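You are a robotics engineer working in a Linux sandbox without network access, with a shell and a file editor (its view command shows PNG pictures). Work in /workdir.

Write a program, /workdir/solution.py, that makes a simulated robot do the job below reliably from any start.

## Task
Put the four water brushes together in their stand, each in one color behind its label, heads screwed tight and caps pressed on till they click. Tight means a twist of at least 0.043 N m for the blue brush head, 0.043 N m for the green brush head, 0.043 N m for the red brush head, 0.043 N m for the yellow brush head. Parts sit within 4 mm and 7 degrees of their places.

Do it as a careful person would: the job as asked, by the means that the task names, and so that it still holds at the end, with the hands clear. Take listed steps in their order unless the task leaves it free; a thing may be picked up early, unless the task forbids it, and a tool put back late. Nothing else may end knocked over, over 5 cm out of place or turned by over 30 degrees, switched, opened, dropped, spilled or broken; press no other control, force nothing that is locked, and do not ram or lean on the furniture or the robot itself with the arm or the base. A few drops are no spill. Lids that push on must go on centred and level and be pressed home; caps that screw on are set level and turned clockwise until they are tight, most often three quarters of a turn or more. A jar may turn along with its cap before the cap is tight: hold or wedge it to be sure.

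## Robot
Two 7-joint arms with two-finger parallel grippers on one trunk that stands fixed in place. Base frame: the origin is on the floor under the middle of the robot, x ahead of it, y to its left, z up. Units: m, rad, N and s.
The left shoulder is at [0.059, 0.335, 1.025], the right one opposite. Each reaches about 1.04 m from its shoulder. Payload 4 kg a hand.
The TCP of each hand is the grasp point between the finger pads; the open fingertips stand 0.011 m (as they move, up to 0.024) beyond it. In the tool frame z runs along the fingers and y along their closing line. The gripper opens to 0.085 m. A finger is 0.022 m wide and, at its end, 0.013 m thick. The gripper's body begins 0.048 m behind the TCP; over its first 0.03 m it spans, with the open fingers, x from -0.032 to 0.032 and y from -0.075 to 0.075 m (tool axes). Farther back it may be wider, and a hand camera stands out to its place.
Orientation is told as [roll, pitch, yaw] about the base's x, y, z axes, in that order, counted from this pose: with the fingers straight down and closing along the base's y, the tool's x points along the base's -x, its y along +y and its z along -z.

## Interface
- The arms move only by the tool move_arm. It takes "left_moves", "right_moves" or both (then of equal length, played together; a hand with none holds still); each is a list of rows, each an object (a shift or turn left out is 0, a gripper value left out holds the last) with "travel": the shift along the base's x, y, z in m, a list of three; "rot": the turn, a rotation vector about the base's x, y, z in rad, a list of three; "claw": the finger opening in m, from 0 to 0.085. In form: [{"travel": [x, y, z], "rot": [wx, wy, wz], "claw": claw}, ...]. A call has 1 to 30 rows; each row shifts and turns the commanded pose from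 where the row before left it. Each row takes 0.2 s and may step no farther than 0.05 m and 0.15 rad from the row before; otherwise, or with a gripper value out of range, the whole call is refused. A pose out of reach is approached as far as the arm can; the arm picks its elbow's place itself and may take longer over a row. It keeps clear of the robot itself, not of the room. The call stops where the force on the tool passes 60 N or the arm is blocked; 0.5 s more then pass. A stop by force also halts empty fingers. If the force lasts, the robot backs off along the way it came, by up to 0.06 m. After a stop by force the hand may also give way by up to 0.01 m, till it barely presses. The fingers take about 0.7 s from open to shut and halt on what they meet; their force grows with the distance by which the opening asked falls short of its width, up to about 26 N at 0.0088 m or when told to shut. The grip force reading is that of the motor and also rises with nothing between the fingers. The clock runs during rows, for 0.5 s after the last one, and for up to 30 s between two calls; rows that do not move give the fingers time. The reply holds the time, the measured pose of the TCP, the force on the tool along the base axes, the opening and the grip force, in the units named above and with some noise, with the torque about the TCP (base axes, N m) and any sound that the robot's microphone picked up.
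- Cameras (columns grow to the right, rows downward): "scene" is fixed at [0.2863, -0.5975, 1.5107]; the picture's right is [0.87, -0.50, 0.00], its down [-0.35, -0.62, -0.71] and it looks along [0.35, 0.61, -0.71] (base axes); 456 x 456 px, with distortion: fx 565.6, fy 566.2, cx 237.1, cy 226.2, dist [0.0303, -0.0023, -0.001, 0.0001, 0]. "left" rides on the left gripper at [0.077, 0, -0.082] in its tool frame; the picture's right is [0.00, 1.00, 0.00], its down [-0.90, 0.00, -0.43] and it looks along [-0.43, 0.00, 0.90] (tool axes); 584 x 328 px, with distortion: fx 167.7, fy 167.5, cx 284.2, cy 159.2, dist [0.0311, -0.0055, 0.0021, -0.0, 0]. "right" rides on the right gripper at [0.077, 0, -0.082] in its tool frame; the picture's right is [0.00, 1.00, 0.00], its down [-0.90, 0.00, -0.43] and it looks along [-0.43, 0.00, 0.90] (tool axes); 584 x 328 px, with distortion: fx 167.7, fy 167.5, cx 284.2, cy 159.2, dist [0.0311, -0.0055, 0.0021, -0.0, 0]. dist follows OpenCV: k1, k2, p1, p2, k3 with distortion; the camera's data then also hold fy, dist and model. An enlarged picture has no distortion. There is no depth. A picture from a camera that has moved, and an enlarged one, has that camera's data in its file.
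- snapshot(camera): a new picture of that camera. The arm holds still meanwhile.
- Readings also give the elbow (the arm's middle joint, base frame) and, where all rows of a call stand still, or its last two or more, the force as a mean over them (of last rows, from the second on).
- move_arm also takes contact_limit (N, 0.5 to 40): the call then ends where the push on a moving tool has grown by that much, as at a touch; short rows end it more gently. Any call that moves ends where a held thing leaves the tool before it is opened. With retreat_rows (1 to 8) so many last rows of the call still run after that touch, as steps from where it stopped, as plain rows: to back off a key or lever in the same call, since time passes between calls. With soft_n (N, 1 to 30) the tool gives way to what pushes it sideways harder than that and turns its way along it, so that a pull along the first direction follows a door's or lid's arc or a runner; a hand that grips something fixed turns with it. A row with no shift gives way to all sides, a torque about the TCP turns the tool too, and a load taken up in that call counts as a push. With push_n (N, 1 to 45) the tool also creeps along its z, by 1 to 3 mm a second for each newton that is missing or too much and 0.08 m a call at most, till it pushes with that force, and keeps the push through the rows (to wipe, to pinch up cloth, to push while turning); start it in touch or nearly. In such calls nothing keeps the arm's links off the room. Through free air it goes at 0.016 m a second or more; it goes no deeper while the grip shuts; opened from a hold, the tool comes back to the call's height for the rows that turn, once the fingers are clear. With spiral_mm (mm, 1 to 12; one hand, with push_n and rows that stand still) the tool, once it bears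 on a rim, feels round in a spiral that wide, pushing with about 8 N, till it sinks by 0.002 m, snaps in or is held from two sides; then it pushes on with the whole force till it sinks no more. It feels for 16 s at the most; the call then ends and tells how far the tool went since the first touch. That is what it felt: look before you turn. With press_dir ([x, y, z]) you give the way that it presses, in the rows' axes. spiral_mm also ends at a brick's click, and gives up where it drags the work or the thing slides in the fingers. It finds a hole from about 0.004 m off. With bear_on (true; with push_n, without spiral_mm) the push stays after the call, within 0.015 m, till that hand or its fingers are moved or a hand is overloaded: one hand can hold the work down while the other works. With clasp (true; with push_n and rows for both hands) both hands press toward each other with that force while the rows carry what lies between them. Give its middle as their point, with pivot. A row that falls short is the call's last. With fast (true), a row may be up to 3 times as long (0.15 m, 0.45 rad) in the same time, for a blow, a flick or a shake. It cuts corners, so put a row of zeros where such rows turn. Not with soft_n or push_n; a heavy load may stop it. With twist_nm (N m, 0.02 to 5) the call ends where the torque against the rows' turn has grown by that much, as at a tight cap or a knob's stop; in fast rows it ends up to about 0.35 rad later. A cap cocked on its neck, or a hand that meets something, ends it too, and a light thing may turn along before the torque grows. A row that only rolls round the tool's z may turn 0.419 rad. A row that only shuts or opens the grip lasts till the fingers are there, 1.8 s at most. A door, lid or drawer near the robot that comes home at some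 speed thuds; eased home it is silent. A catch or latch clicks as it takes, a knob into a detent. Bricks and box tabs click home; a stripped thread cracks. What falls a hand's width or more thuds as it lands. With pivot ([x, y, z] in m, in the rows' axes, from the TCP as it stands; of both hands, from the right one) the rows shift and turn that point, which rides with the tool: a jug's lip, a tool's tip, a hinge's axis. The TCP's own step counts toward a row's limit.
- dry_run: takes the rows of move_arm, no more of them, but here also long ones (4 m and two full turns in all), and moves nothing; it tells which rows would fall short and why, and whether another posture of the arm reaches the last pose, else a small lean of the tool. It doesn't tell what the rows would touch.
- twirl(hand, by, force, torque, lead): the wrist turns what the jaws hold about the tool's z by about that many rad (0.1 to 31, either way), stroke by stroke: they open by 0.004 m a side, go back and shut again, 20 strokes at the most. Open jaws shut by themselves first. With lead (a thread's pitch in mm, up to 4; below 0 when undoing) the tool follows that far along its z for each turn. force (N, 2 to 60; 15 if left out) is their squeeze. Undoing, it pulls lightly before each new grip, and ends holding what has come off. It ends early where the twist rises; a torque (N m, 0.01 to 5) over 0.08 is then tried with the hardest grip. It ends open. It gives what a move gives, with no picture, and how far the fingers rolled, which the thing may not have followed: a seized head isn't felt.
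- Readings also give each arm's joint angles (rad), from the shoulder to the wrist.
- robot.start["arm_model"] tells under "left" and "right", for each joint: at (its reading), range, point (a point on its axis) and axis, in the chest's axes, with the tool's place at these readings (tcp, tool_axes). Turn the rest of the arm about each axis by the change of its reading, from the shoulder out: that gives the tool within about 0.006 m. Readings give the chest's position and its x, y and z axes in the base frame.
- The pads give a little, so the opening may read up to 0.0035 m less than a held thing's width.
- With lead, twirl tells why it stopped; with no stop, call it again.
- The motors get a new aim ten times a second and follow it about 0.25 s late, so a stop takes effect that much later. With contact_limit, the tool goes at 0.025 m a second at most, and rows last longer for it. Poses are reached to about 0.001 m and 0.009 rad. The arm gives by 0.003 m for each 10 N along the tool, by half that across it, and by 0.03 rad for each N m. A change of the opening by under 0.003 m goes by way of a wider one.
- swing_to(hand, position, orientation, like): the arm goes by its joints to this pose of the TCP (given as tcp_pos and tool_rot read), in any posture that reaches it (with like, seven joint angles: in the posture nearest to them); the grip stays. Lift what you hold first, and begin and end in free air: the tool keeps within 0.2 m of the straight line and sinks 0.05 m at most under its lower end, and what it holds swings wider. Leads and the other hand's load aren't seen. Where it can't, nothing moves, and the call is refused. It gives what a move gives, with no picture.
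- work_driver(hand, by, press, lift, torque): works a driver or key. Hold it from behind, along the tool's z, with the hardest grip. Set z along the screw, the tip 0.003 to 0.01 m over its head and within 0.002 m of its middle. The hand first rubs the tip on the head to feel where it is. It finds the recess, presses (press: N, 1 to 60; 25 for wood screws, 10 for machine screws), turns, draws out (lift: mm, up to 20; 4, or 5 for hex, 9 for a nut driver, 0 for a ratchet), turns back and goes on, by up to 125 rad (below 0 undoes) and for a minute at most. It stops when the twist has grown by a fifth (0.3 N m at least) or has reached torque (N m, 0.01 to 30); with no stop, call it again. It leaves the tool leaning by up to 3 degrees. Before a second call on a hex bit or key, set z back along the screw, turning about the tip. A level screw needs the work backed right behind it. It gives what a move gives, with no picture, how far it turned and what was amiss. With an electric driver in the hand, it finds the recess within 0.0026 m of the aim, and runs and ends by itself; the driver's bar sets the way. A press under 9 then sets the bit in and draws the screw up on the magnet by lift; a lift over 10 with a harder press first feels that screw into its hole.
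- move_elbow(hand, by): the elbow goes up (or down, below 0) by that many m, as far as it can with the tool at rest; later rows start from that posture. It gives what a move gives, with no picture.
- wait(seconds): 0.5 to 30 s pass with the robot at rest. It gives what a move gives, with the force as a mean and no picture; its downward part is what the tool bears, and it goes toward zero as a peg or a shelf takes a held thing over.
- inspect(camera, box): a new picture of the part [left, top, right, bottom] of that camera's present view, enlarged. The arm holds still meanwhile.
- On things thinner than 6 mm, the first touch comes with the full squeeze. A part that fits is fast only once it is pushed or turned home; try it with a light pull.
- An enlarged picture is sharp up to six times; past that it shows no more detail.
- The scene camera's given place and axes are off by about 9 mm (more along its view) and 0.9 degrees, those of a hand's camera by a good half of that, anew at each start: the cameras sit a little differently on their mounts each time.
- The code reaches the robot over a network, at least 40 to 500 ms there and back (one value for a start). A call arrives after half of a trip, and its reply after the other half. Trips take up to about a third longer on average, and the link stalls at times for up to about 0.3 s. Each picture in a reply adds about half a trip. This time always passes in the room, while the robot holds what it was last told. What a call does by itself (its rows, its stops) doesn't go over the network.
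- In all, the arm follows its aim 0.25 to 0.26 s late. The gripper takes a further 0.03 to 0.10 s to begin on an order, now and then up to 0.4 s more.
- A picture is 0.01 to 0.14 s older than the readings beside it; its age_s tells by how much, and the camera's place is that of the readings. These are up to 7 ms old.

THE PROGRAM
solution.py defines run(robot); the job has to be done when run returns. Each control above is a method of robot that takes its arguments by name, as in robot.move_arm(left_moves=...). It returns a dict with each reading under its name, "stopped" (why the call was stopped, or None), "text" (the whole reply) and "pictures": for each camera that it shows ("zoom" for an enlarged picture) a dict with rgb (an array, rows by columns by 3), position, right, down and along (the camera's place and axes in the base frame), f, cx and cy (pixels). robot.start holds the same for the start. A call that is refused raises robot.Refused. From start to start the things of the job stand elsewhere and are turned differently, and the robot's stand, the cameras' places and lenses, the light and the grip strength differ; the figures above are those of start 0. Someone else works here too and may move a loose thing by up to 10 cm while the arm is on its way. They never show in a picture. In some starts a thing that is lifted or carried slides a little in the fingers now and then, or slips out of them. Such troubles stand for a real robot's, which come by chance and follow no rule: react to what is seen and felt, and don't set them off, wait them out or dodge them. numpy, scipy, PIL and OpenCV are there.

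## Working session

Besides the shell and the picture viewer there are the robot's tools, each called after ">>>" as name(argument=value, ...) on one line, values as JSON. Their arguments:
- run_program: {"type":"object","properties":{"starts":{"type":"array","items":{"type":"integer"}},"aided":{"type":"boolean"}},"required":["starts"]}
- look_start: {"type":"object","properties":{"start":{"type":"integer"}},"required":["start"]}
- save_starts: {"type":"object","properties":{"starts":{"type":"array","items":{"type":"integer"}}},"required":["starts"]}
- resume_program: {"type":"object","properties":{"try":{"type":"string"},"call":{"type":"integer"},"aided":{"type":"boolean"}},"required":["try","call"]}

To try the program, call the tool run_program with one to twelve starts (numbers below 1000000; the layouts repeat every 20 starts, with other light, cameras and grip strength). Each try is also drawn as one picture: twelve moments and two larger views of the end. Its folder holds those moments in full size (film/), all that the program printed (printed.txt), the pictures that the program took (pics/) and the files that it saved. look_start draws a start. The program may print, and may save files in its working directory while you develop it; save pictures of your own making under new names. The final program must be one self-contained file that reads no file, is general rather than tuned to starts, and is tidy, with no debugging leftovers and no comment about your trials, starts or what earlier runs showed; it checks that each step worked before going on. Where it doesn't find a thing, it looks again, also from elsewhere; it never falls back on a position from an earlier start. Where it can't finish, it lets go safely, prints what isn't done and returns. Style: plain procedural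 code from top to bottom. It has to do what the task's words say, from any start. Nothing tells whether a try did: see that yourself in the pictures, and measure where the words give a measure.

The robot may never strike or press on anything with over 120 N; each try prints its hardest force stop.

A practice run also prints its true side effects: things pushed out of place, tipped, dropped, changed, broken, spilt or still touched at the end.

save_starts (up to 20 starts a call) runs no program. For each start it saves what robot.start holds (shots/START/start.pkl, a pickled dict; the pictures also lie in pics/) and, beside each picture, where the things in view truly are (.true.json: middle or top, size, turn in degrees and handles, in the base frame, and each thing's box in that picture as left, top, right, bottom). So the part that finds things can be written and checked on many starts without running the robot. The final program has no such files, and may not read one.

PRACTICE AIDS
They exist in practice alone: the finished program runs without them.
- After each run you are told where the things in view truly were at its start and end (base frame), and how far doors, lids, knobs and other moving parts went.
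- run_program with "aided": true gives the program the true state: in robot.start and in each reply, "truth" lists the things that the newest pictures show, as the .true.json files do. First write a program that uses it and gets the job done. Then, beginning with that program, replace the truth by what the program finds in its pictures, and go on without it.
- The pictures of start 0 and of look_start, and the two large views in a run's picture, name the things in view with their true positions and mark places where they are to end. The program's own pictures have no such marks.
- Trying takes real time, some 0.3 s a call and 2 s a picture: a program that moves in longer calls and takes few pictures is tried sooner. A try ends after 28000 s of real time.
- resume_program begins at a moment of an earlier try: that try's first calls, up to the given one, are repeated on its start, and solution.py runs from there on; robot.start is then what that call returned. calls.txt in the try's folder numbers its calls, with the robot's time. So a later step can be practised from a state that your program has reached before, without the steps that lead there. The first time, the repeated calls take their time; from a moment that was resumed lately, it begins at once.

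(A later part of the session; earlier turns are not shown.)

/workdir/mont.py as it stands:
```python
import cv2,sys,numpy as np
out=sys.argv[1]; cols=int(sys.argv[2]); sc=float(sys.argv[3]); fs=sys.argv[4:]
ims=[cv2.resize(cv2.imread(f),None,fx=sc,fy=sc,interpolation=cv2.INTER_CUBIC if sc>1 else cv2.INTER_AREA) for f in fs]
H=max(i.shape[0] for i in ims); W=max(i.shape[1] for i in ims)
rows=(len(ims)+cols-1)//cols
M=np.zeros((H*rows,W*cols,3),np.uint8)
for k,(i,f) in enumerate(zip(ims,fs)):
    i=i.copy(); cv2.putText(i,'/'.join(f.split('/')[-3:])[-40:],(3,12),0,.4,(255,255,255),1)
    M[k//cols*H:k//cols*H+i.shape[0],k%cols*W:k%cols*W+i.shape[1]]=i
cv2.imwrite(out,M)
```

View /workdir/v/a.png

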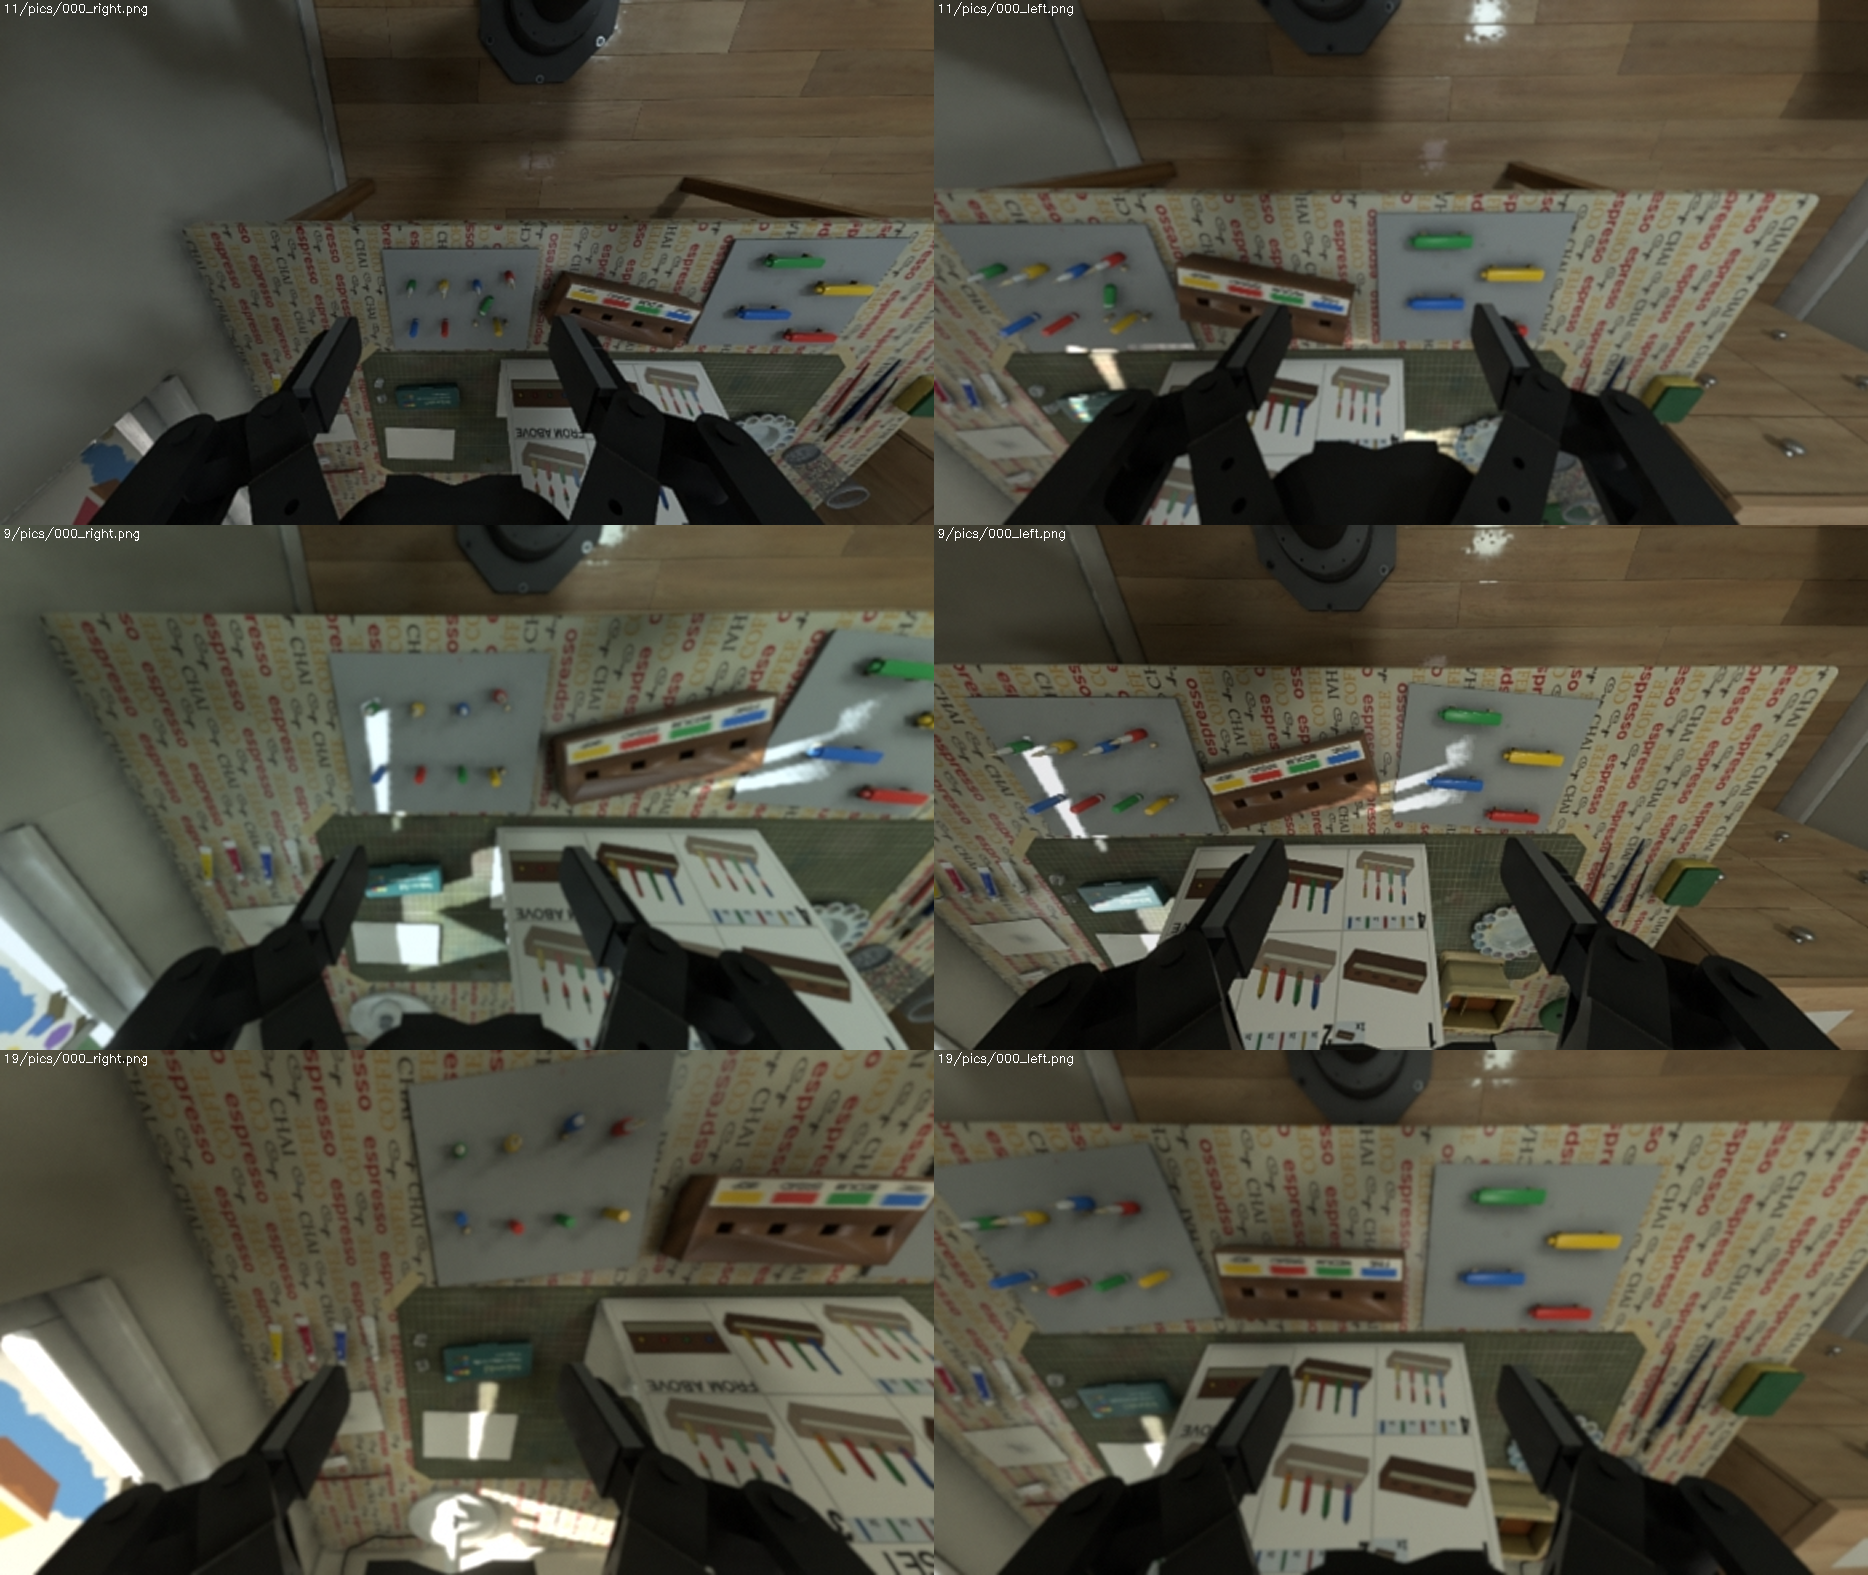

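```bash
cd /workdir; cat > xlib.py <<'EOF'
import numpy as np, cv2, pickle
from scipy.spatial.transform import Rotation as Rot
np.set_printoptions(precision=4,suppress=True,linewidth=200)
R0=np.diag([-1.,1,-1])
G={}
def init(robot):
    G['robot']=robot; G['r']=robot.start; G['pics']={}; G['T']={}; upd(robot.start)
def upd(r):
    if 'left_tcp_pos' in r: G['r']=r
    for t in r.get('truth',[]) or []: G['T'][t['name']]=t
    return r
def pose(h):
    r=G['r']; return np.array(r[h+'_tcp_pos']), Rot.from_euler('xyz',r[h+'_tool_rot']).as_matrix()@R0
def rz(a): return Rot.from_euler('z',a,degrees=True).as_matrix()
def ry(a): return Rot.from_euler('y',a,degrees=True).as_matrix()
def ori(yaw,tilt): return rz(yaw)@ry(-tilt)@R0
def brief(r,h):
    extra=[l for l in r['text'].split('\n') if not l.startswith(('left_','right_','chest','time')) and 'joints allow' not in l]
    return f"t={r.get('time')} {h} p={r.get(h+'_tcp_pos')} r={r.get(h+'_tool_rot')} F={r.get(h+'_wrist_force')} M={r.get(h+'_wrist_torque')} w={r.get(h+'_width')} g={r.get(h+'_finger_force')} stop={r['stopped']} {extra}"
def mv(h,rows,tag='',quiet=False,**kw):
    r=upd(G['robot'].move_arm(**{h+'_moves':rows},**kw))
    if not quiet: print(tag,brief(r,h))
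    return r
def rows_to(p0,Q,p,R,step=.045,turn=.14):
    d=np.array(p)-p0; w=Rot.from_matrix(R@Q.T).as_rotvec()
    n=int(max(1,np.ceil(np.linalg.norm(d)/step),np.ceil(np.linalg.norm(w)/turn)))
    return [{'travel':(d/n).tolist(),'rot':(w/n).tolist()} for _ in range(n)]
def go(h,p,R=None,claw=None,step=.045,tag='go',quiet=False,**kw):
    p0,Q=pose(h)
    if R is None: R=Q
    rows=rows_to(p0,Q,p,R,step)
    if claw is not None: rows[0]['claw']=claw
    for i in range(0,len(rows),30): r=mv(h,rows[i:i+30],tag,quiet,**kw)
    return r
def err(h,p,R):
    p0,Q=pose(h); return 1000*(p0-p), 1000*Rot.from_matrix(Q@R.T).as_rotvec()
def fine(h,p,R,n=3):
    for k in range(n):
        e,w=err(h,p,R)
        if np.linalg.norm(e)<.25 and np.linalg.norm(w)<5: break
        go(h,p,R,quiet=True)
    print('  fine',k,*err(h,p,R))
def shot(name,cam,box=None):
    r=upd(G['robot'].snapshot(camera=cam) if box is None else G['robot'].inspect(camera=cam,box=[int(round(b)) for b in box]))
    v=list(r['pictures'].values())[0]
    cv2.imwrite(name+'.png',v['rgb'][:,:,::-1])
    v=dict(v); v['cam']=cam; v['poses']={h:pose(h) for h in('left','right')}; v['truth']=dict(G['T']); G['pics'][name]=v
    pickle.dump(v,open(name+'.pkl','wb'))
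    return v
def zoom(name,h,P,half=.03):
    p,R=pose(h); c=p+R@np.array([.077,0,-.082]); C=R@np.array([[0,1,0],[-.9024,0,-.431],[-.431,0,.9024]]).T
    q=C.T@(np.array(P)-c); u=284+168*q[0]/q[2]; v=159+168*q[1]/q[2]; hh=max(28,168*half/q[2]); hw=hh*584/328
    u=np.clip(u,hw,584-hw); v=np.clip(v,hh,328-hh)
    return shot(name,h,[u-hw,v-hh,u+hw,v+hh])
def tr(n): return np.array(G['T'][n]['centre'])
EOF
cat > e.py <<'EOF'
def run(robot):
    init(robot)
    S=tr('water brush stand')
    print(robot.start.keys())
    for h,sg in (('left',1),('right',-1)):
        c=S+[-.06,sg*.13,-.02]
        for k,(yaw,tilt,d) in enumerate([(0,-15,.14),(sg*60,-10,.14),(sg*120,0,.14),(sg*180,30,.14),(sg*90,-35,.14),(0,20,.14)]):
            R=ori(yaw,tilt); p=c-R[:,2]*d; p[2]=max(p[2],.89)
            p0,Q=pose(h)
            r=robot.dry_run(**{h+'_moves':[{'travel':(p-p0).tolist(),'rot':Rot.from_matrix(R@Q.T).as_rotvec().tolist()}]})
            print('DRY',{a:b for a,b in r.items()})
            go(h,p,R); print(*err(h,p,R), G['r'][h+'_joint angles'])
            if k<3:
              for j in range(3):
                go(h,p,R,quiet=True); print('   ',*err(h,p,R))
              upd(robot.wait(seconds=1)); print('   w',*err(h,p,R))
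            shot(f'cal_{h}_{k}',h)
        go(h,[.45,sg*.3,1.0],ori(0,0))
    r=robot.dry_run(left_moves=[{'travel':[.1,0,0]},{'travel':[.3,0,0]},{'travel':[-.4,0,0]},{'rot':[0,0,-1.5]}]); print(r)
    r=robot.dry_run(left_moves=[{'rot':[0,0,-1.5]}]); print(r)
    print(robot.wait(seconds=2))
EOF
cat xlib.py e.py > solution.py
```

```text
(no output)
```

>>> run_program(starts=[4], aided=true)

```text
start 4: the program ran to its end; ended at 72 s after 65 calls; force stops 0; side effects: none; picture: runs/003_start4/film.png
truly, at the start (base frame, m): water brush stand middle [0.567, 0.012, 0.781], turned -86.0 degrees; blue brush barrel middle [0.605, 0.251, 0.782], turned 0.0 degrees; green brush barrel middle [0.497, 0.251, 0.782], turned 0.0 degrees; red brush barrel middle [0.659, 0.361, 0.782], turned 0.0 degrees; yellow brush barrel middle [0.551, 0.361, 0.782], turned 0.0 degrees; blue brush head middle [0.528, -0.27, 0.792], turned -90.0 degrees; blue brush cap middle [0.63, -0.384, 0.789], turned -57.0 degrees; green brush head middle [0.528, -0.39, 0.793], turned -90.0 degrees; green brush cap middle [0.629, -0.258, 0.789], turned -44.0 degrees; red brush head middle [0.528, -0.21, 0.795], turned -90.0 degrees; red brush cap middle [0.618, -0.33, 0.789], turned -90.0 degrees; yellow brush head middle [0.515, -0.334, 0.794], turned 29.0 degrees; yellow brush cap middle [0.618, -0.21, 0.789], turned -90.0 degrees; brush head board middle [0.578, -0.3, 0.771], turned -90.0 degrees; brush barrel board middle [0.578, 0.3, 0.768], turned -90.0 degrees; water brush leaflet middle [0.822, 0.0, 0.895], turned -90.0 degrees
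truly, at the end (base frame, m): water brush stand middle [0.567, 0.012, 0.781], turned -86.0 degrees; blue brush barrel middle [0.605, 0.251, 0.782], turned 0.0 degrees; green brush barrel middle [0.497, 0.251, 0.782], turned 0.0 degrees; red brush barrel middle [0.659, 0.361, 0.782], turned 0.0 degrees; yellow brush barrel middle [0.551, 0.361, 0.782], turned 0.0 degrees; blue brush head middle [0.528, -0.27, 0.792], turned -90.0 degrees; blue brush cap middle [0.63, -0.384, 0.789], turned -57.0 degrees; green brush head middle [0.528, -0.39, 0.793], turned -90.0 degrees; green brush cap middle [0.629, -0.258, 0.789], turned -44.0 degrees; red brush head middle [0.528, -0.21, 0.795], turned -90.0 degrees; red brush cap middle [0.618, -0.33, 0.789], turned -90.0 degrees; yellow brush head middle [0.515, -0.334, 0.794], turned 29.0 degrees; yellow brush cap middle [0.618, -0.21, 0.789], turned -90.0 degrees; brush head board middle [0.578, -0.3, 0.771], turned -90.0 degrees; brush barrel board middle [0.578, 0.3, 0.768], turned -90.0 degrees; watercolour set lid middle [0.834, -0.375, 0.779], turned to -0.0 degrees (shut 0.0, open 184.0)
truly, parts that move: watercolour set lid turns from 0 (shut) to 184 (open) degrees: -0 at the start, -0 to -0 on the way, -0 at the end
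, [0.0, 1.0, 0.0], [0.0, 0.0, 1.0]], 'truth': [{'name': 'water brush stand', 'centre': [0.567, 0.012, 0.781], 'size': [0.25, 0.1, 0.042], 'yaw': -86.0, 'tilt': 0, 'foot_top_z': [0.76, 0.802]}, {'name': 'blue brush barrel', 'centre': [0.605, 0.251, 0.782], 'size': [0.018, 0.013, 0.09], 'yaw': 0.0, 'tilt': 90, 'foot_top_z': [0.776, 0.789]}, {'name': 'green brush barrel', 'centre': [0.497, 0.251, 0.782], 'size': [0.018, 0.013, 0.09], 'yaw': 0.0, 'tilt': 90, 'foot_top_z': [0.776, 0.789]}, {'name': 'red brush barrel', 'centre': [0.659, 0.361, 0.782], 'size': [0.018, 0.013, 0.09], 'yaw': 0.0, 'tilt': 90, 'foot_top_z': [0.776, 0.789]}, {'name': 'yellow brush barrel', 'centre': [0.551, 0.361, 0.782], 'size': [0.018, 0.013, 0.09], 'yaw': 0.0, 'tilt': 90, 'foot_top_z': [0.776, 0.789]}, {'name': 'blue brush head', 'centre': [0.528, -0.27, 0.792], 'size': [0.016, 0.016, 0.048], 'yaw': -90.0, 'tilt': 0, 'foot_top_z': [0.768, 0.816]}, {'name': 'blue brush cap', 'centre': [0.63, -0.384, 0.789], 'size': [0.014, 0.014, 0.042], 'yaw': -57.0, 'tilt': 0, 'foot_top_z': [0.768, 0.81]}, {'name': 'green brush head', 'centre': [0.528, -0.39, 0.793], 'size': [0.016, 0.016, 0.051], 'yaw': -90.0, 'tilt': 0, 'foot_top_z': [0.768, 0.819]}, {'name': 'green brush cap', 'centre': [0.629, -0.258, 0.789], 'size': [0.014, 0.014, 0.042], 'yaw': -44.0, 'tilt': 0, 'foot_top_z': [0.768, 0.81]}, {'name': 'red brush head', 'centre': [0.528, -0.21, 0.795], 'size': [0.016, 0.016, 0.054], 'yaw': -90.0, 'tilt': 0, 'foot_top_z': [0.768, 0.822]}, {'name': 'red brush cap', 'centre': [0.618, -0.33, 0.789], 'size': [0.014, 0.014, 0.042], 'yaw': -90.0, 'tilt': 0, 'foot_top_z': [0.768, 0.81]}, {'name': 'yellow brush head', 'centre': [0.515, -0.334, 0.794], 'size': [0.016, 0.016, 0.053], 'yaw': 29.0, 'tilt': 0, 'foot_top_z':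 [0.768, 0.821]}, {'name': 'yellow brush cap', 'centre': [0.618, -0.21, 0.789], 'size': [0.014, 0.014, 0.042], 'yaw': -90.0, 'tilt': 0, 'foot_top_z': [0.768, 0.81]}, {'name': 'brush head board', 'centre': [0.578, -0.3, 0.771], 'size': [0.28, 0.235, 0.022], 'yaw': -90.0, 'tilt': 0, 'foot_top_z': [0.76, 0.782]}, {'name': 'brush barrel board', 'centre': [0.578, 0.3, 0.768], 'size': [0.28, 0.235, 0.016], 'yaw': -90.0, 'tilt': 0, 'foot_top_z': [0.76, 0.776]}, {'name': 'watercolour set lid', 'centre': [0.834, -0.375, 0.779], 'handles': [[0.799, -0.378, 0.777]], 'moves': 'turns', 'axis': [-0.07, 1.0, 0.0], 'pivot': [0.869, -0.373, 0.774], 'now': -0.0, 'shut_open': [0.0, 184.0]}], 'pictures': {}}
```

```bash
cd /workdir/runs/003_start4; sed "s/'truth': .*//" printed.txt | cut -c1-420; python3 /workdir/mont.py /workdir/v/a.png 3 1 cal_*.png
```

```text
dict_keys(['stopped', 'text', 'time', 'left_tcp_pos', 'left_tool_rot', 'left_wrist_force', 'left_wrist_torque', 'left_width', 'left_finger_force', 'left_joint angles', 'left_elbow', 'right_tcp_pos', 'right_tool_rot', 'right_wrist_force', 'right_wrist_torque', 'right_width', 'right_finger_force', 'right_joint angles', 'right_elbow', 'chest position', 'chest axes', 'truth', 'pictures', 'arm_model'])
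DRY {'stopped': None, 'text': 'every row is in reach', 'every row is in reach': '', 
go t=1.9 left p=[0.543, 0.1377, 0.895] r=[0.003, 0.262, -0.002] F=[0.4, -1.1, 1.8] M=[0.01, 0.01, 0.0] w=0.0853 g=0.6 stop=None []
[-0.2347 -4.3    -1.2296] [ 2.8979  0.1977 -2.7767] [0.127, 0.857, -0.435, 1.141, 0.213, 1.44, 2.628]
    [-1.5347  2.3    -0.6296] [ 2.8967 -1.8023 -2.7738]
    [1.4653 0.2    0.5704] [-8.6934  0.1876  5.3302]
    [-0.5347  0.8     0.2704] [-1.9279  5.2016 -0.4773]
   w [-0.5347  0.8     0.2704] [-1.9279  5.2016 -0.4773]
DRY {'stopped': None, 'text': 'every row is in reach', 'every row is in reach': '', 
go t=9.1 left p=[0.5195, 0.1644, 0.9008] r=[0.009, 0.173, 1.051] F=[0.7, -0.4, -0.5] M=[-0.05, 0.04, 0.03] w=0.0853 g=0.0 stop=None []
[0.3446 1.3463 1.9269] [5.7466 6.9213 2.2464] [0.105, 0.613, -0.218, 1.527, -0.049, 1.061, 1.829]
    [ 0.5446 -0.1537  0.0269] [ 0.5962 -6.0322  0.662 ]
    [ 0.2446 -0.3537 -0.3731] [-3.0024  1.7338 -0.1976]
    [-0.5554 -0.9537  0.0269] [-3.0024  1.7338 -0.1976]
   w [-0.3554 -0.7537 -0.1731] [-3.0024  1.7338 -0.1976]
DRY {'stopped': None, 'text': 'every row is in reach', 'every row is in reach': '', 
go t=16.4 left p=[0.5071, 0.1438, 0.9002] r=[0.0, -0.003, 2.098] F=[0.5, -0.2, 0.7] M=[-0.01, 0.02, -0.03] w=0.0853 g=0.1 stop=None []
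[ 0.1  1.8 -0.8] [2.5954 1.5047 3.6049] [0.464, 0.555, 0.11, 1.597, -0.068, 0.995, 0.71]
    [-0.5 -0.4  0.4] [ 2.5991  1.4982 -1.3951]
    [-0.9  0.7  0.2] [ 2.5991  1.4982 -1.3951]
    [ 0.9 -0.6  0.6] [-4.3319 -2.497  -1.3951]
   w [ 0.9 -0.7  0.6] [-4.3319 -2.497  -1.3951]
DRY {'stopped': None, 'text': 'every row is in reach', 'every row is in reach': '', 
go t=23.8 left p=[0.5781, 0.1417, 0.8892] r=[0.004, -0.522, 3.138] F=[-0.5, -0.2, 0.6] M=[0.01, -0.01, -0.04] w=0.0853 g=0.0 stop=None []
[ 1.1 -0.3 -0.8] [-3.4686 -1.5925 -1.5954] [0.337, 1.161, 0.293, 0.532, -0.374, 1.981, -0.204]
DRY {'stopped': None, 'text': 'every row is in reach', 'every row is in reach': '', 
go t=27.8 left p=[0.5052, 0.2229, 0.8913] r=[-0.007, 0.606, 1.564] F=[0.0, -0.2, 0.3] M=[0.02, 0.01, -0.02] w=0.0853 g=0.0 stop=None []
[-1.8     0.5993  1.3   ] [ 4.8457 -5.7603 -2.7952] [-0.375, 0.62, -0.325, 1.789, -0.543, 0.899, 2.049]
DRY {'stopped': None, 'text': 'every row is in reach', 'every row is in reach': '', 
go t=31.6 left p=[0.461, 0.1435, 0.8922] r=[0.0, -0.347, 0.005] F=[0.0, -1.6, 0.2] M=[-0.04, 0.0, 0.0] w=0.0853 g=0.0 stop=None []
[ 1.8828  1.5    -0.357 ] [-0.0052  2.0658  5.    ] [0.433, 0.356, -0.162, 2.073, 0.546, 0.483, 2.103]
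go t=33.8 left p=[0.4478, 0.2989, 1.0005] r=[-0.005, 0.0, 0.001] F=[0.8, 0.5, 0.6] M=[-0.01, -0.01, -0.01] w=0.0853 g=0.1 stop=None []
DRY {'stopped': None, 'text': 'every row is in reach', 'every row is in reach': '', 
go t=36.3 right p=[0.5431, -0.1181, 0.8962] r=[-0.002, 0.264, 0.004] F=[-0.2, -0.6, -0.1] M=[0.01, -0.02, 0.0] w=0.0853 g=0.1 stop=None []
[-0.1347 -0.1    -0.0296] [-1.9357  2.1967  4.5198] [0.052, 0.937, -0.717, 1.1, 0.414, 1.499, 2.466]
    [ 0.3653 -0.8    -1.2296] [-1.9285  1.2054 -4.4812]
    [-0.6347  0.3     0.0704] [ 3.8502 -6.809  -6.0221]
    [-0.2347 -0.3     1.0704] [-0.0033  2.2006  3.    ]
   w [-0.3347 -0.3     1.1704] [-1.9346  2.1977  3.5198]
DRY {'stopped': None, 'text': 'every row is in reach', 'every row is in reach': '', 
go t=44.2 right p=[0.5203, -0.1375, 0.8981] r=[0.004, 0.177, -1.046] F=[-0.6, -0.1, 0.2] M=[-0.03, -0.04, -0.02] w=0.0853 g=0.1 stop=None []
[ 1.1446  1.5537 -0.7731] [ 4.107  -2.1747  0.4981] [-0.03, 0.679, -0.536, 1.504, 0.176, 1.054, 1.602]
    [ 0.1446 -0.8463  0.1269] [ 2.2553 -0.9718 -0.1512]
    [-0.6554  0.0537 -0.2731] [1.2705 0.7337 0.1976]
    [-0.5554 -0.1463  0.0269] [-5.0283  1.6506 -1.1148]
   w [-0.5554 -0.2463  0.0269] [-5.0283  1.6506 -1.1148]
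DRY {'stopped': None, 'text': 'every row is in reach', 'every row is in reach': '', 
go t=51.5 right p=[0.507, -0.1165, 0.9022] r=[0.003, 0.0, -2.091] F=[-0.1, 0.1, 1.3] M=[0.0, 0.0, -0.03] w=0.0853 g=0.0 stop=None []
[0.  1.5 1.2] [-1.4956 -2.6006  3.3951] [0.332, 0.585, -0.18, 1.55, 0.12, 1.018, 0.506]
    [ 0.5 -0.7 -0.2] [-1.4956 -2.6006  3.3951]
    [ 0.3 -0.5  0.6] [ 2.7341  0.7244 -5.6029]
    [0.2 0.6 0.1] [-0.0992  5.8301  0.3876]
   w [0.1 0.5 0.3] [-1.0989  4.0979  0.3906]
DRY {'stopped': None, 'text': 'every row is in reach', 'every row is in reach': '', 
go t=58.9 right p=[0.5761, -0.1185, 0.8897] r=[-0.002, -0.517, -3.14] F=[0.8, -0.1, 0.3] M=[0.01, -0.05, -0.01] w=0.0853 g=0.0 stop=None []
[-0.9 -0.5 -0.3] [ 1.7406 -6.5974  0.5984] [0.311, 1.176, 0.028, 0.48, -0.185, 1.977, -0.321]
DRY {'stopped': None, 'text': 'every row is in reach', 'every row is in reach': '', 
go t=62.9 right p=[0.5073, -0.1978, 0.888] r=[0.004, 0.609, -1.567] F=[0.9, -0.1, -0.6] M=[0.07, 0.02, 0.02] w=0.0853 g=0.0 stop=None []
[ 0.3     0.5007 -2.    ] [-1.859  -3.2823  1.5051] [-0.546, 0.716, -0.689, 1.784, -0.255, 0.775, 1.747]
DRY {'stopped': None, 'text': 'every row is in reach', 'every row is in reach': '', 
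go t=66.7 right p=[0.4607, -0.1199, 0.8951] r=[-0.004, -0.356, -0.004] F=[-0.5, -1.5, 0.4] M=[0.02, 0.01, 0.02] w=0.0853 g=0.0 stop=None []
[ 1.5828 -1.9     2.543 ] [-3.7679 -6.9266 -5.3811] [0.237, 0.417, -0.506, 2.026, 0.798, 0.609, 1.822]
go t=68.9 right p=[0.4515, -0.2993, 0.9999] r=[0.007, -0.004, 0.006] F=[-0.5, 0.3, -0.7] M=[-0.06, 0.02, -0.01] w=0.0853 g=0.1 stop=None []
{'stopped': None, 'text': 'left hand would fall short: row 2, 3, 4 (row 2: joint 7 at its end (1 is at the shoulder); short by 0.111 m and 0.0 rad; another posture of the arm reaches the last pose)', 'left hand would fall short': 'row 2, 3, 4 (row 2: joint 7 at its end (1 is at the shoulder); short by 0.111 m and 0.0 rad; another posture of the arm reaches the last pose)', 
{'stopped': None, 'text': 'left hand would fall short: row 1 (row 1: joint 6, 7 at its end (1 is at the shoulder); short by 0.001 m and 0.279 rad; another posture of the arm reaches the last pose)', 'left hand would fall short': 'row 1 (row 1: joint 6, 7 at its end (1 is at the shoulder); short by 0.001 m and 0.279 rad; another posture of the arm reaches the last pose)', 
{'stopped': None, 'text': 'time: 71.9\nleft_tcp_pos: [0.448, 0.2982, 1.0003]\nleft_tool_rot: [-0.003, 0.002, 0.001]\nleft_wrist_force: [0.1, 0.0, -0.2]\nleft_mean force: [-0.1, 0.06, -0.05]\nleft_wrist_torque: [-0.02, 0.0, 0.0]\nleft_width: 0.0853\nleft_finger_force: 0.1\nleft_joint angles: [-0.187, 0.264, -0.332, 1.723, 0.087, 1.173, 2.971]\nleft_elbow: [0.1634, 0.3553, 1.4308]\nright_tcp_pos: [0.4508, -0.2997, 0.99
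```

View /workdir/v/a.png

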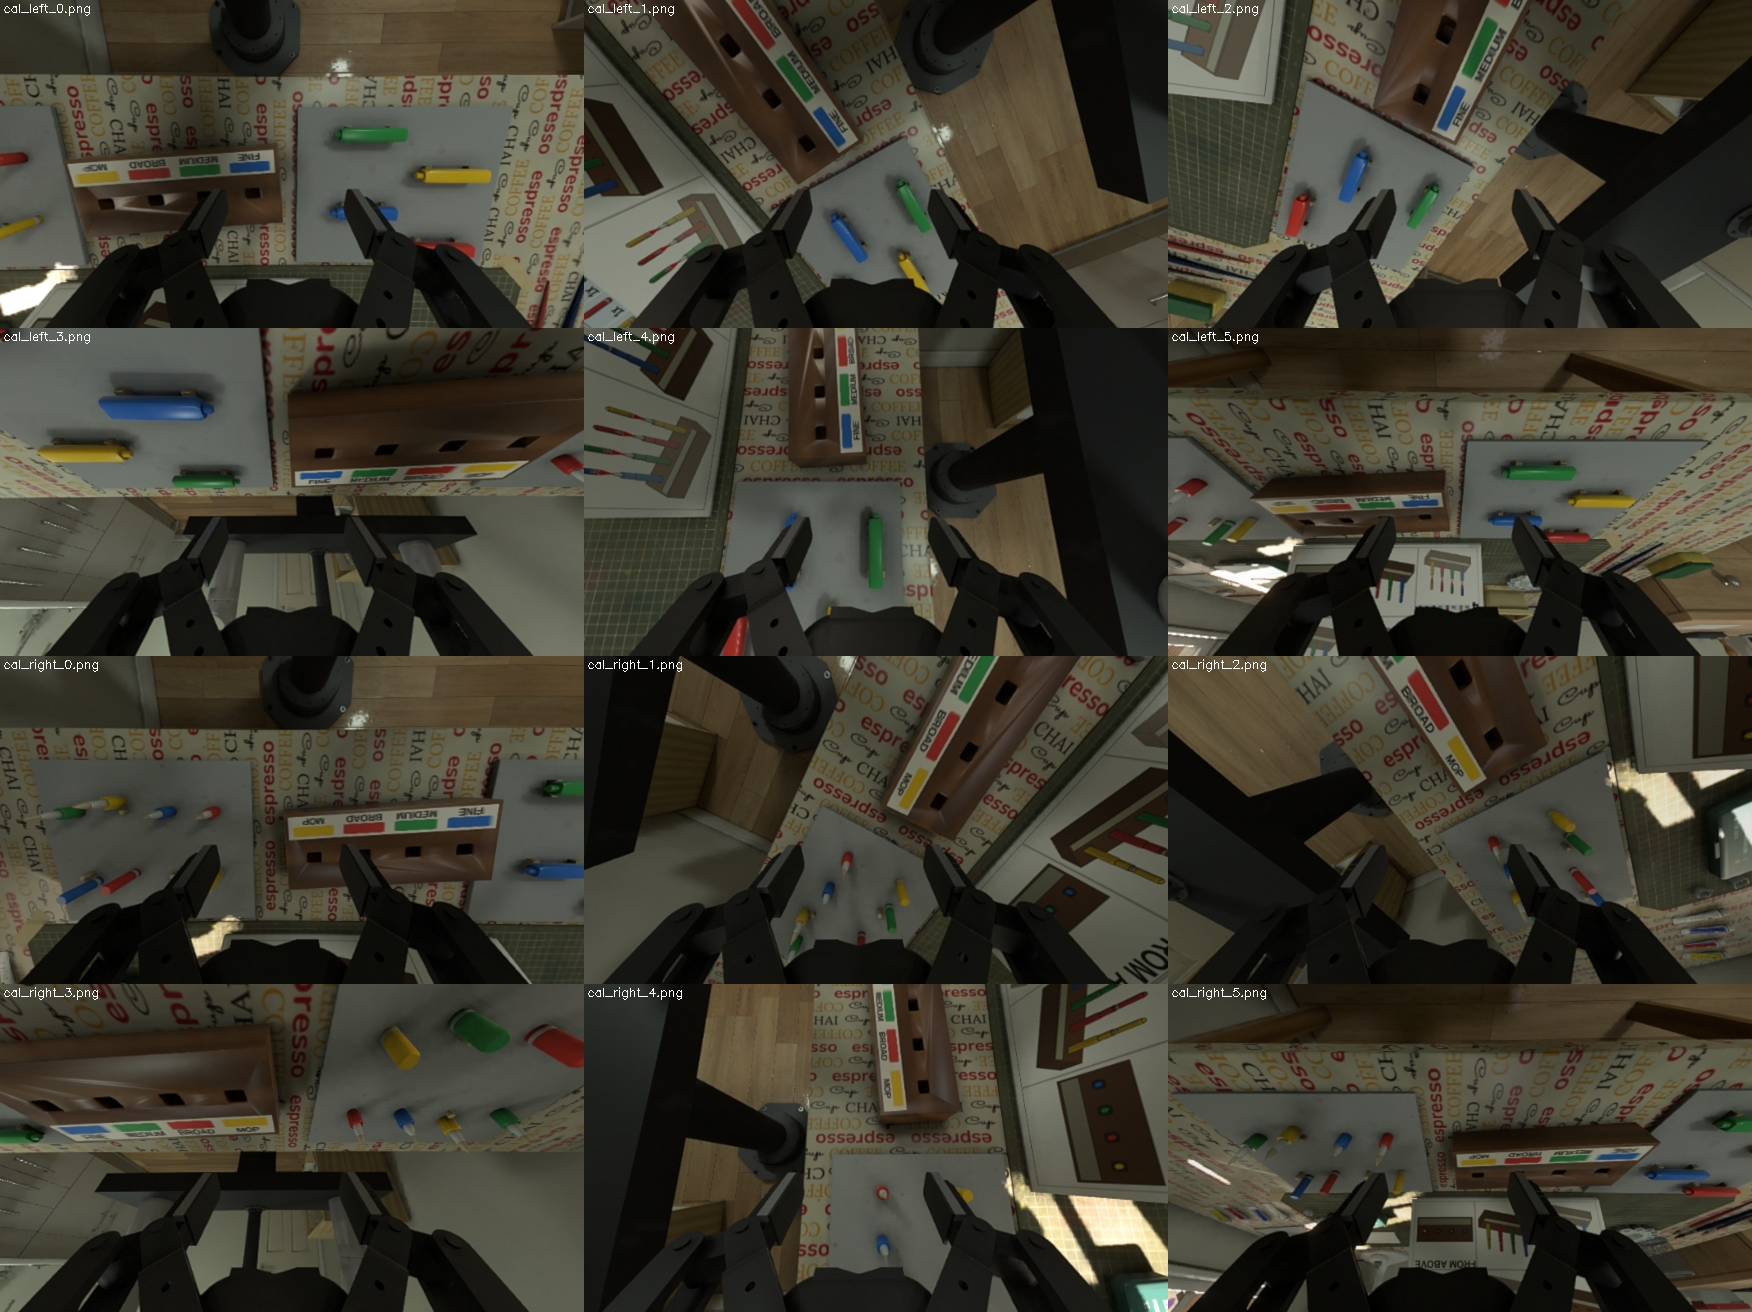

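```bash
cd /workdir; cat > cal.py <<'EOF'
import numpy as np, cv2, pickle, sys, time
from scipy.spatial.transform import Rotation as Rot
from scipy.optimize import least_squares
np.set_printoptions(precision=4,suppress=True,linewidth=200)
def axes(v):
    A=np.array([v['right'],v['down'],v['along']],float).T
    U,_,Vt=np.linalg.svd(A); return U@Vt
def campose(v,x):
    A=axes(v); return np.array(v['position'])+A@x[:3], A@Rot.from_rotvec(x[3:6]).as_matrix()
def project(v,x,P):
    c,A=campose(v,x); q=(P-c)@A; z=np.maximum(q[...,2],1e-3); a=q[...,0]/z; b=q[...,1]/z
    if 'dist' in v:
        k1,k2,p1,p2,k3=v['dist']; r2=np.minimum(a*a+b*b,5); g=1+r2*(k1+r2*(k2+r2*k3))
        a,b=a*g+2*p1*a*b+p2*(r2+2*a*a), b*g+p1*(r2+2*b*b)+2*p2*a*b
    return np.stack([v['cx']+v['f']*a, v['cy']+v.get('fy',v['f'])*b],-1)
def ortho(v,x,z,lo,shape,res=.001):
    X,Y=np.meshgrid(lo[0]+res*np.arange(shape[0]),lo[1]+res*np.arange(shape[1]),indexing='ij')
    P=np.stack([X,Y,np.full_like(X,z)],-1); uv=project(v,x,P).astype(np.float32)
    return cv2.remap(v['rgb'],uv[...,0],uv[...,1],cv2.INTER_CUBIC),uv,P
def calibrate(views,log=True):
    x=np.array([0,0,0,0,0,0,.76]); lo=np.mean([v['position'][:2] for v in views],0)-.3
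    for rad in (18,5,3):
        O=[]
        for v in views:
            im,uv,P=ortho(v,x,x[6],lo,(600,600)); c,A=campose(v,x)
            ok=(uv[...,0]>3)&(uv[...,0]<580)&(uv[...,1]>3)&(uv[...,1]<324)&(uv[...,1]<170+.9*np.maximum(0,abs(uv[...,0]-290)-110))&(np.linalg.norm(P-c,axis=-1)<1.7*(c[2]-x[6]))
            g=cv2.GaussianBlur(np.log(im[...,1].astype(np.float32)+10),(0,0),.8)
            O.append((g,cv2.erode(ok.astype(np.uint8),np.ones((23,23),np.uint8)),c,A))
        M=[]
        for i in range(len(views)):
          for j in range(i):
            m=O[i][1]&O[j][1]; m[:32]=m[-32:]=0; m[:,:32]=m[:,-32:]=0
            pts=cv2.goodFeaturesToTrack(O[i][0],120,.02,9,mask=m,blockSize=9)
            if pts is None: continue
            for b,a in pts[:,0].astype(int):
                s=cv2.matchTemplate(O[j][0][a-11-rad:a+12+rad,b-11-rad:b+12+rad],O[i][0][a-11:a+12,b-11:b+12],cv2.TM_CCOEFF_NORMED)
                p,q=np.unravel_index(s.argmax(),s.shape)
                if s[p,q]<.85 or min(p,q)==0 or max(p,q)==2*rad: continue
                w=s[p-1:p+2,q-1:q+2].astype(float)
                H=np.array([[w[0,1]+w[2,1]-2*w[1,1],(w[0,0]+w[2,2]-w[0,2]-w[2,0])/4],[0,w[1,0]+w[1,2]-2*w[1,1]]]); H[1,0]=H[0,1]
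                if np.linalg.eigvalsh(H)[1]>-.01: continue
                d=-np.linalg.solve(H,[(w[2,1]-w[0,1])/2,(w[1,2]-w[1,0])/2])
                Pi=np.r_[lo+.001*np.array([a,b]),x[6]]; Pj=Pi+.001*np.r_[np.array([p,q])-rad+d,0]
                M.append([i,j,*((Pi-O[i][2])@O[i][3]),*((Pj-O[j][2])@O[j][3])])
        M=np.array(M); I=M[:,0].astype(int); J=M[:,1].astype(int)
        def hit(x,I,d):
            cs,As=map(np.array,zip(*[campose(v,x) for v in views])); r=np.einsum('nij,nj->ni',As[I],d); c=cs[I]
            return (c+r*((x[6]-c[:,2])/r[:,2])[:,None])[:,:2]
        def f(x): return 1000*(hit(x,I,M[:,2:5])-hit(x,J,M[:,5:8])).ravel()
        for sc in ((3,1,.4) if rad>10 else (.4,.2)):
            sol=least_squares(f,x,loss='cauchy',f_scale=sc,x_scale=.001); x=sol.x
        e=np.linalg.norm(f(x).reshape(-1,2),axis=1)
        if log: print(rad,len(M),(e<.6).sum(),np.median(e),1000*x, 'sd',1000*.2*np.sqrt(np.diag(np.linalg.inv(sol.jac.T@sol.jac))))
    if log:
        r=f(x).reshape(-1,2)
        for i in range(len(views)):
            print([ (int(((I==i)&(J==j)&(e<1)).sum()),np.round(np.median(r[(I==i)&(J==j)&(e<1)],0),2).tolist()) for j in range(i) if ((I==i)&(J==j)&(e<1)).any()])
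    return x
if __name__=='__main__':
  for h in ('left','right'):
    V=[pickle.load(open(f'runs/003_start4/cal_{h}_{k}.pkl','rb')) for k in range(6)]
    t=time.time(); x=calibrate(V); print(time.time()-t)
    for sub in ([0,1,2,4],[0,2,4,5],[0,1,4,5]): print(sub,1000*calibrate([V[k] for k in sub],False))
    np.save(f'v/x_{h}.npy',x)
    ims=[ortho(v,x,.802,(.567-.08,.012-.15),(320,600),.0005)[0] for v in V]
    cv2.imwrite(f'v/o_{h}.png',np.vstack([np.hstack(ims[:3]),np.hstack(ims[3:])])[...,::-1])
EOF
python3 cal.py; python3 mont.py v/a.png 1 1 v/o_left.png v/o_right.png
```

```text
18 575 422 0.2652515616887276 [ -1.0457   1.4567  -3.0383   1.6848   2.5634   1.3439 761.1106] sd [0.0643 0.159  0.9267 0.3361 0.2332 0.3565 0.0371]
5 498 426 0.19059259764568243 [ -1.131    2.0617  -7.2663   2.3649   2.7448   2.2434 761.0019] sd [0.0765 0.1819 1.0461 0.3826 0.2679 0.3906 0.044 ]
3 504 436 0.19162707627906395 [ -1.1427   2.1004  -7.5666   2.3956   2.81     2.1435 761.0032] sd [0.0749 0.1749 1.001  0.3686 0.2601 0.3784 0.0434]
[]
[(60, [0.04, -0.03])]
[(27, [0.12, -0.06]), (22, [0.09, 0.01])]
[(4, [0.6, -0.09]), (3, [0.3, -0.69]), (3, [-0.49, -0.68])]
[(65, [-0.02, 0.03]), (57, [-0.02, -0.01]), (37, [-0.06, 0.02]), (4, [-0.17, -0.05])]
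[(59, [0.04, 0.01]), (44, [0.01, -0.05]), (35, [-0.03, -0.07]), (7, [-0.45, 0.09]), (42, [0.09, -0.08])]
5.763019323348999Traceback (most recent call last):
  File "/workdir/cal.py", line 63, in <module>
    for sub in ([0,1,2,4],[0,2,4,5],[0,1,4,5]): print(sub,1000*calibrate([V[k] for k in sub],False))
                                                               ~~~~~~~~~^^^^^^^^^^^^^^^^^^^^^^^^^^^
  File "/workdir/cal.py", line 45, in calibrate
    M=np.array(M); I=M[:,0].astype(int); J=M[:,1].astype(int)
                     ~^^^^^
IndexError: too many indices for array: array is 1-dimensional, but 2 were indexed
[ WARN:0@0.011] global loadsave.cpp:275 findDecoder imread_('v/o_left.png'): can't open/read file: check file path/integrity
Traceback (most recent call last):
  File "/workdir/mont.py", line 3, in <module>
    ims=[cv2.resize(cv2.imread(f),None,fx=sc,fy=sc,interpolation=cv2.INTER_CUBIC if sc>1 else cv2.INTER_AREA) for f in fs]
         ~~~~~~~~~~^^^^^^^^^^^^^^^^^^^^^^^^^^^^^^^^^^^^^^^^^^^^^^^^^^^^^^^^^^^^^^^^^^^^^^^^^^^^^^^^^^^^^^^^^^
cv2.error: OpenCV(4.12.0) /io/opencv/modules/imgproc/src/resize.cpp:4208: error: (-215:Assertion failed) !ssize.empty() in function 'resize'
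```

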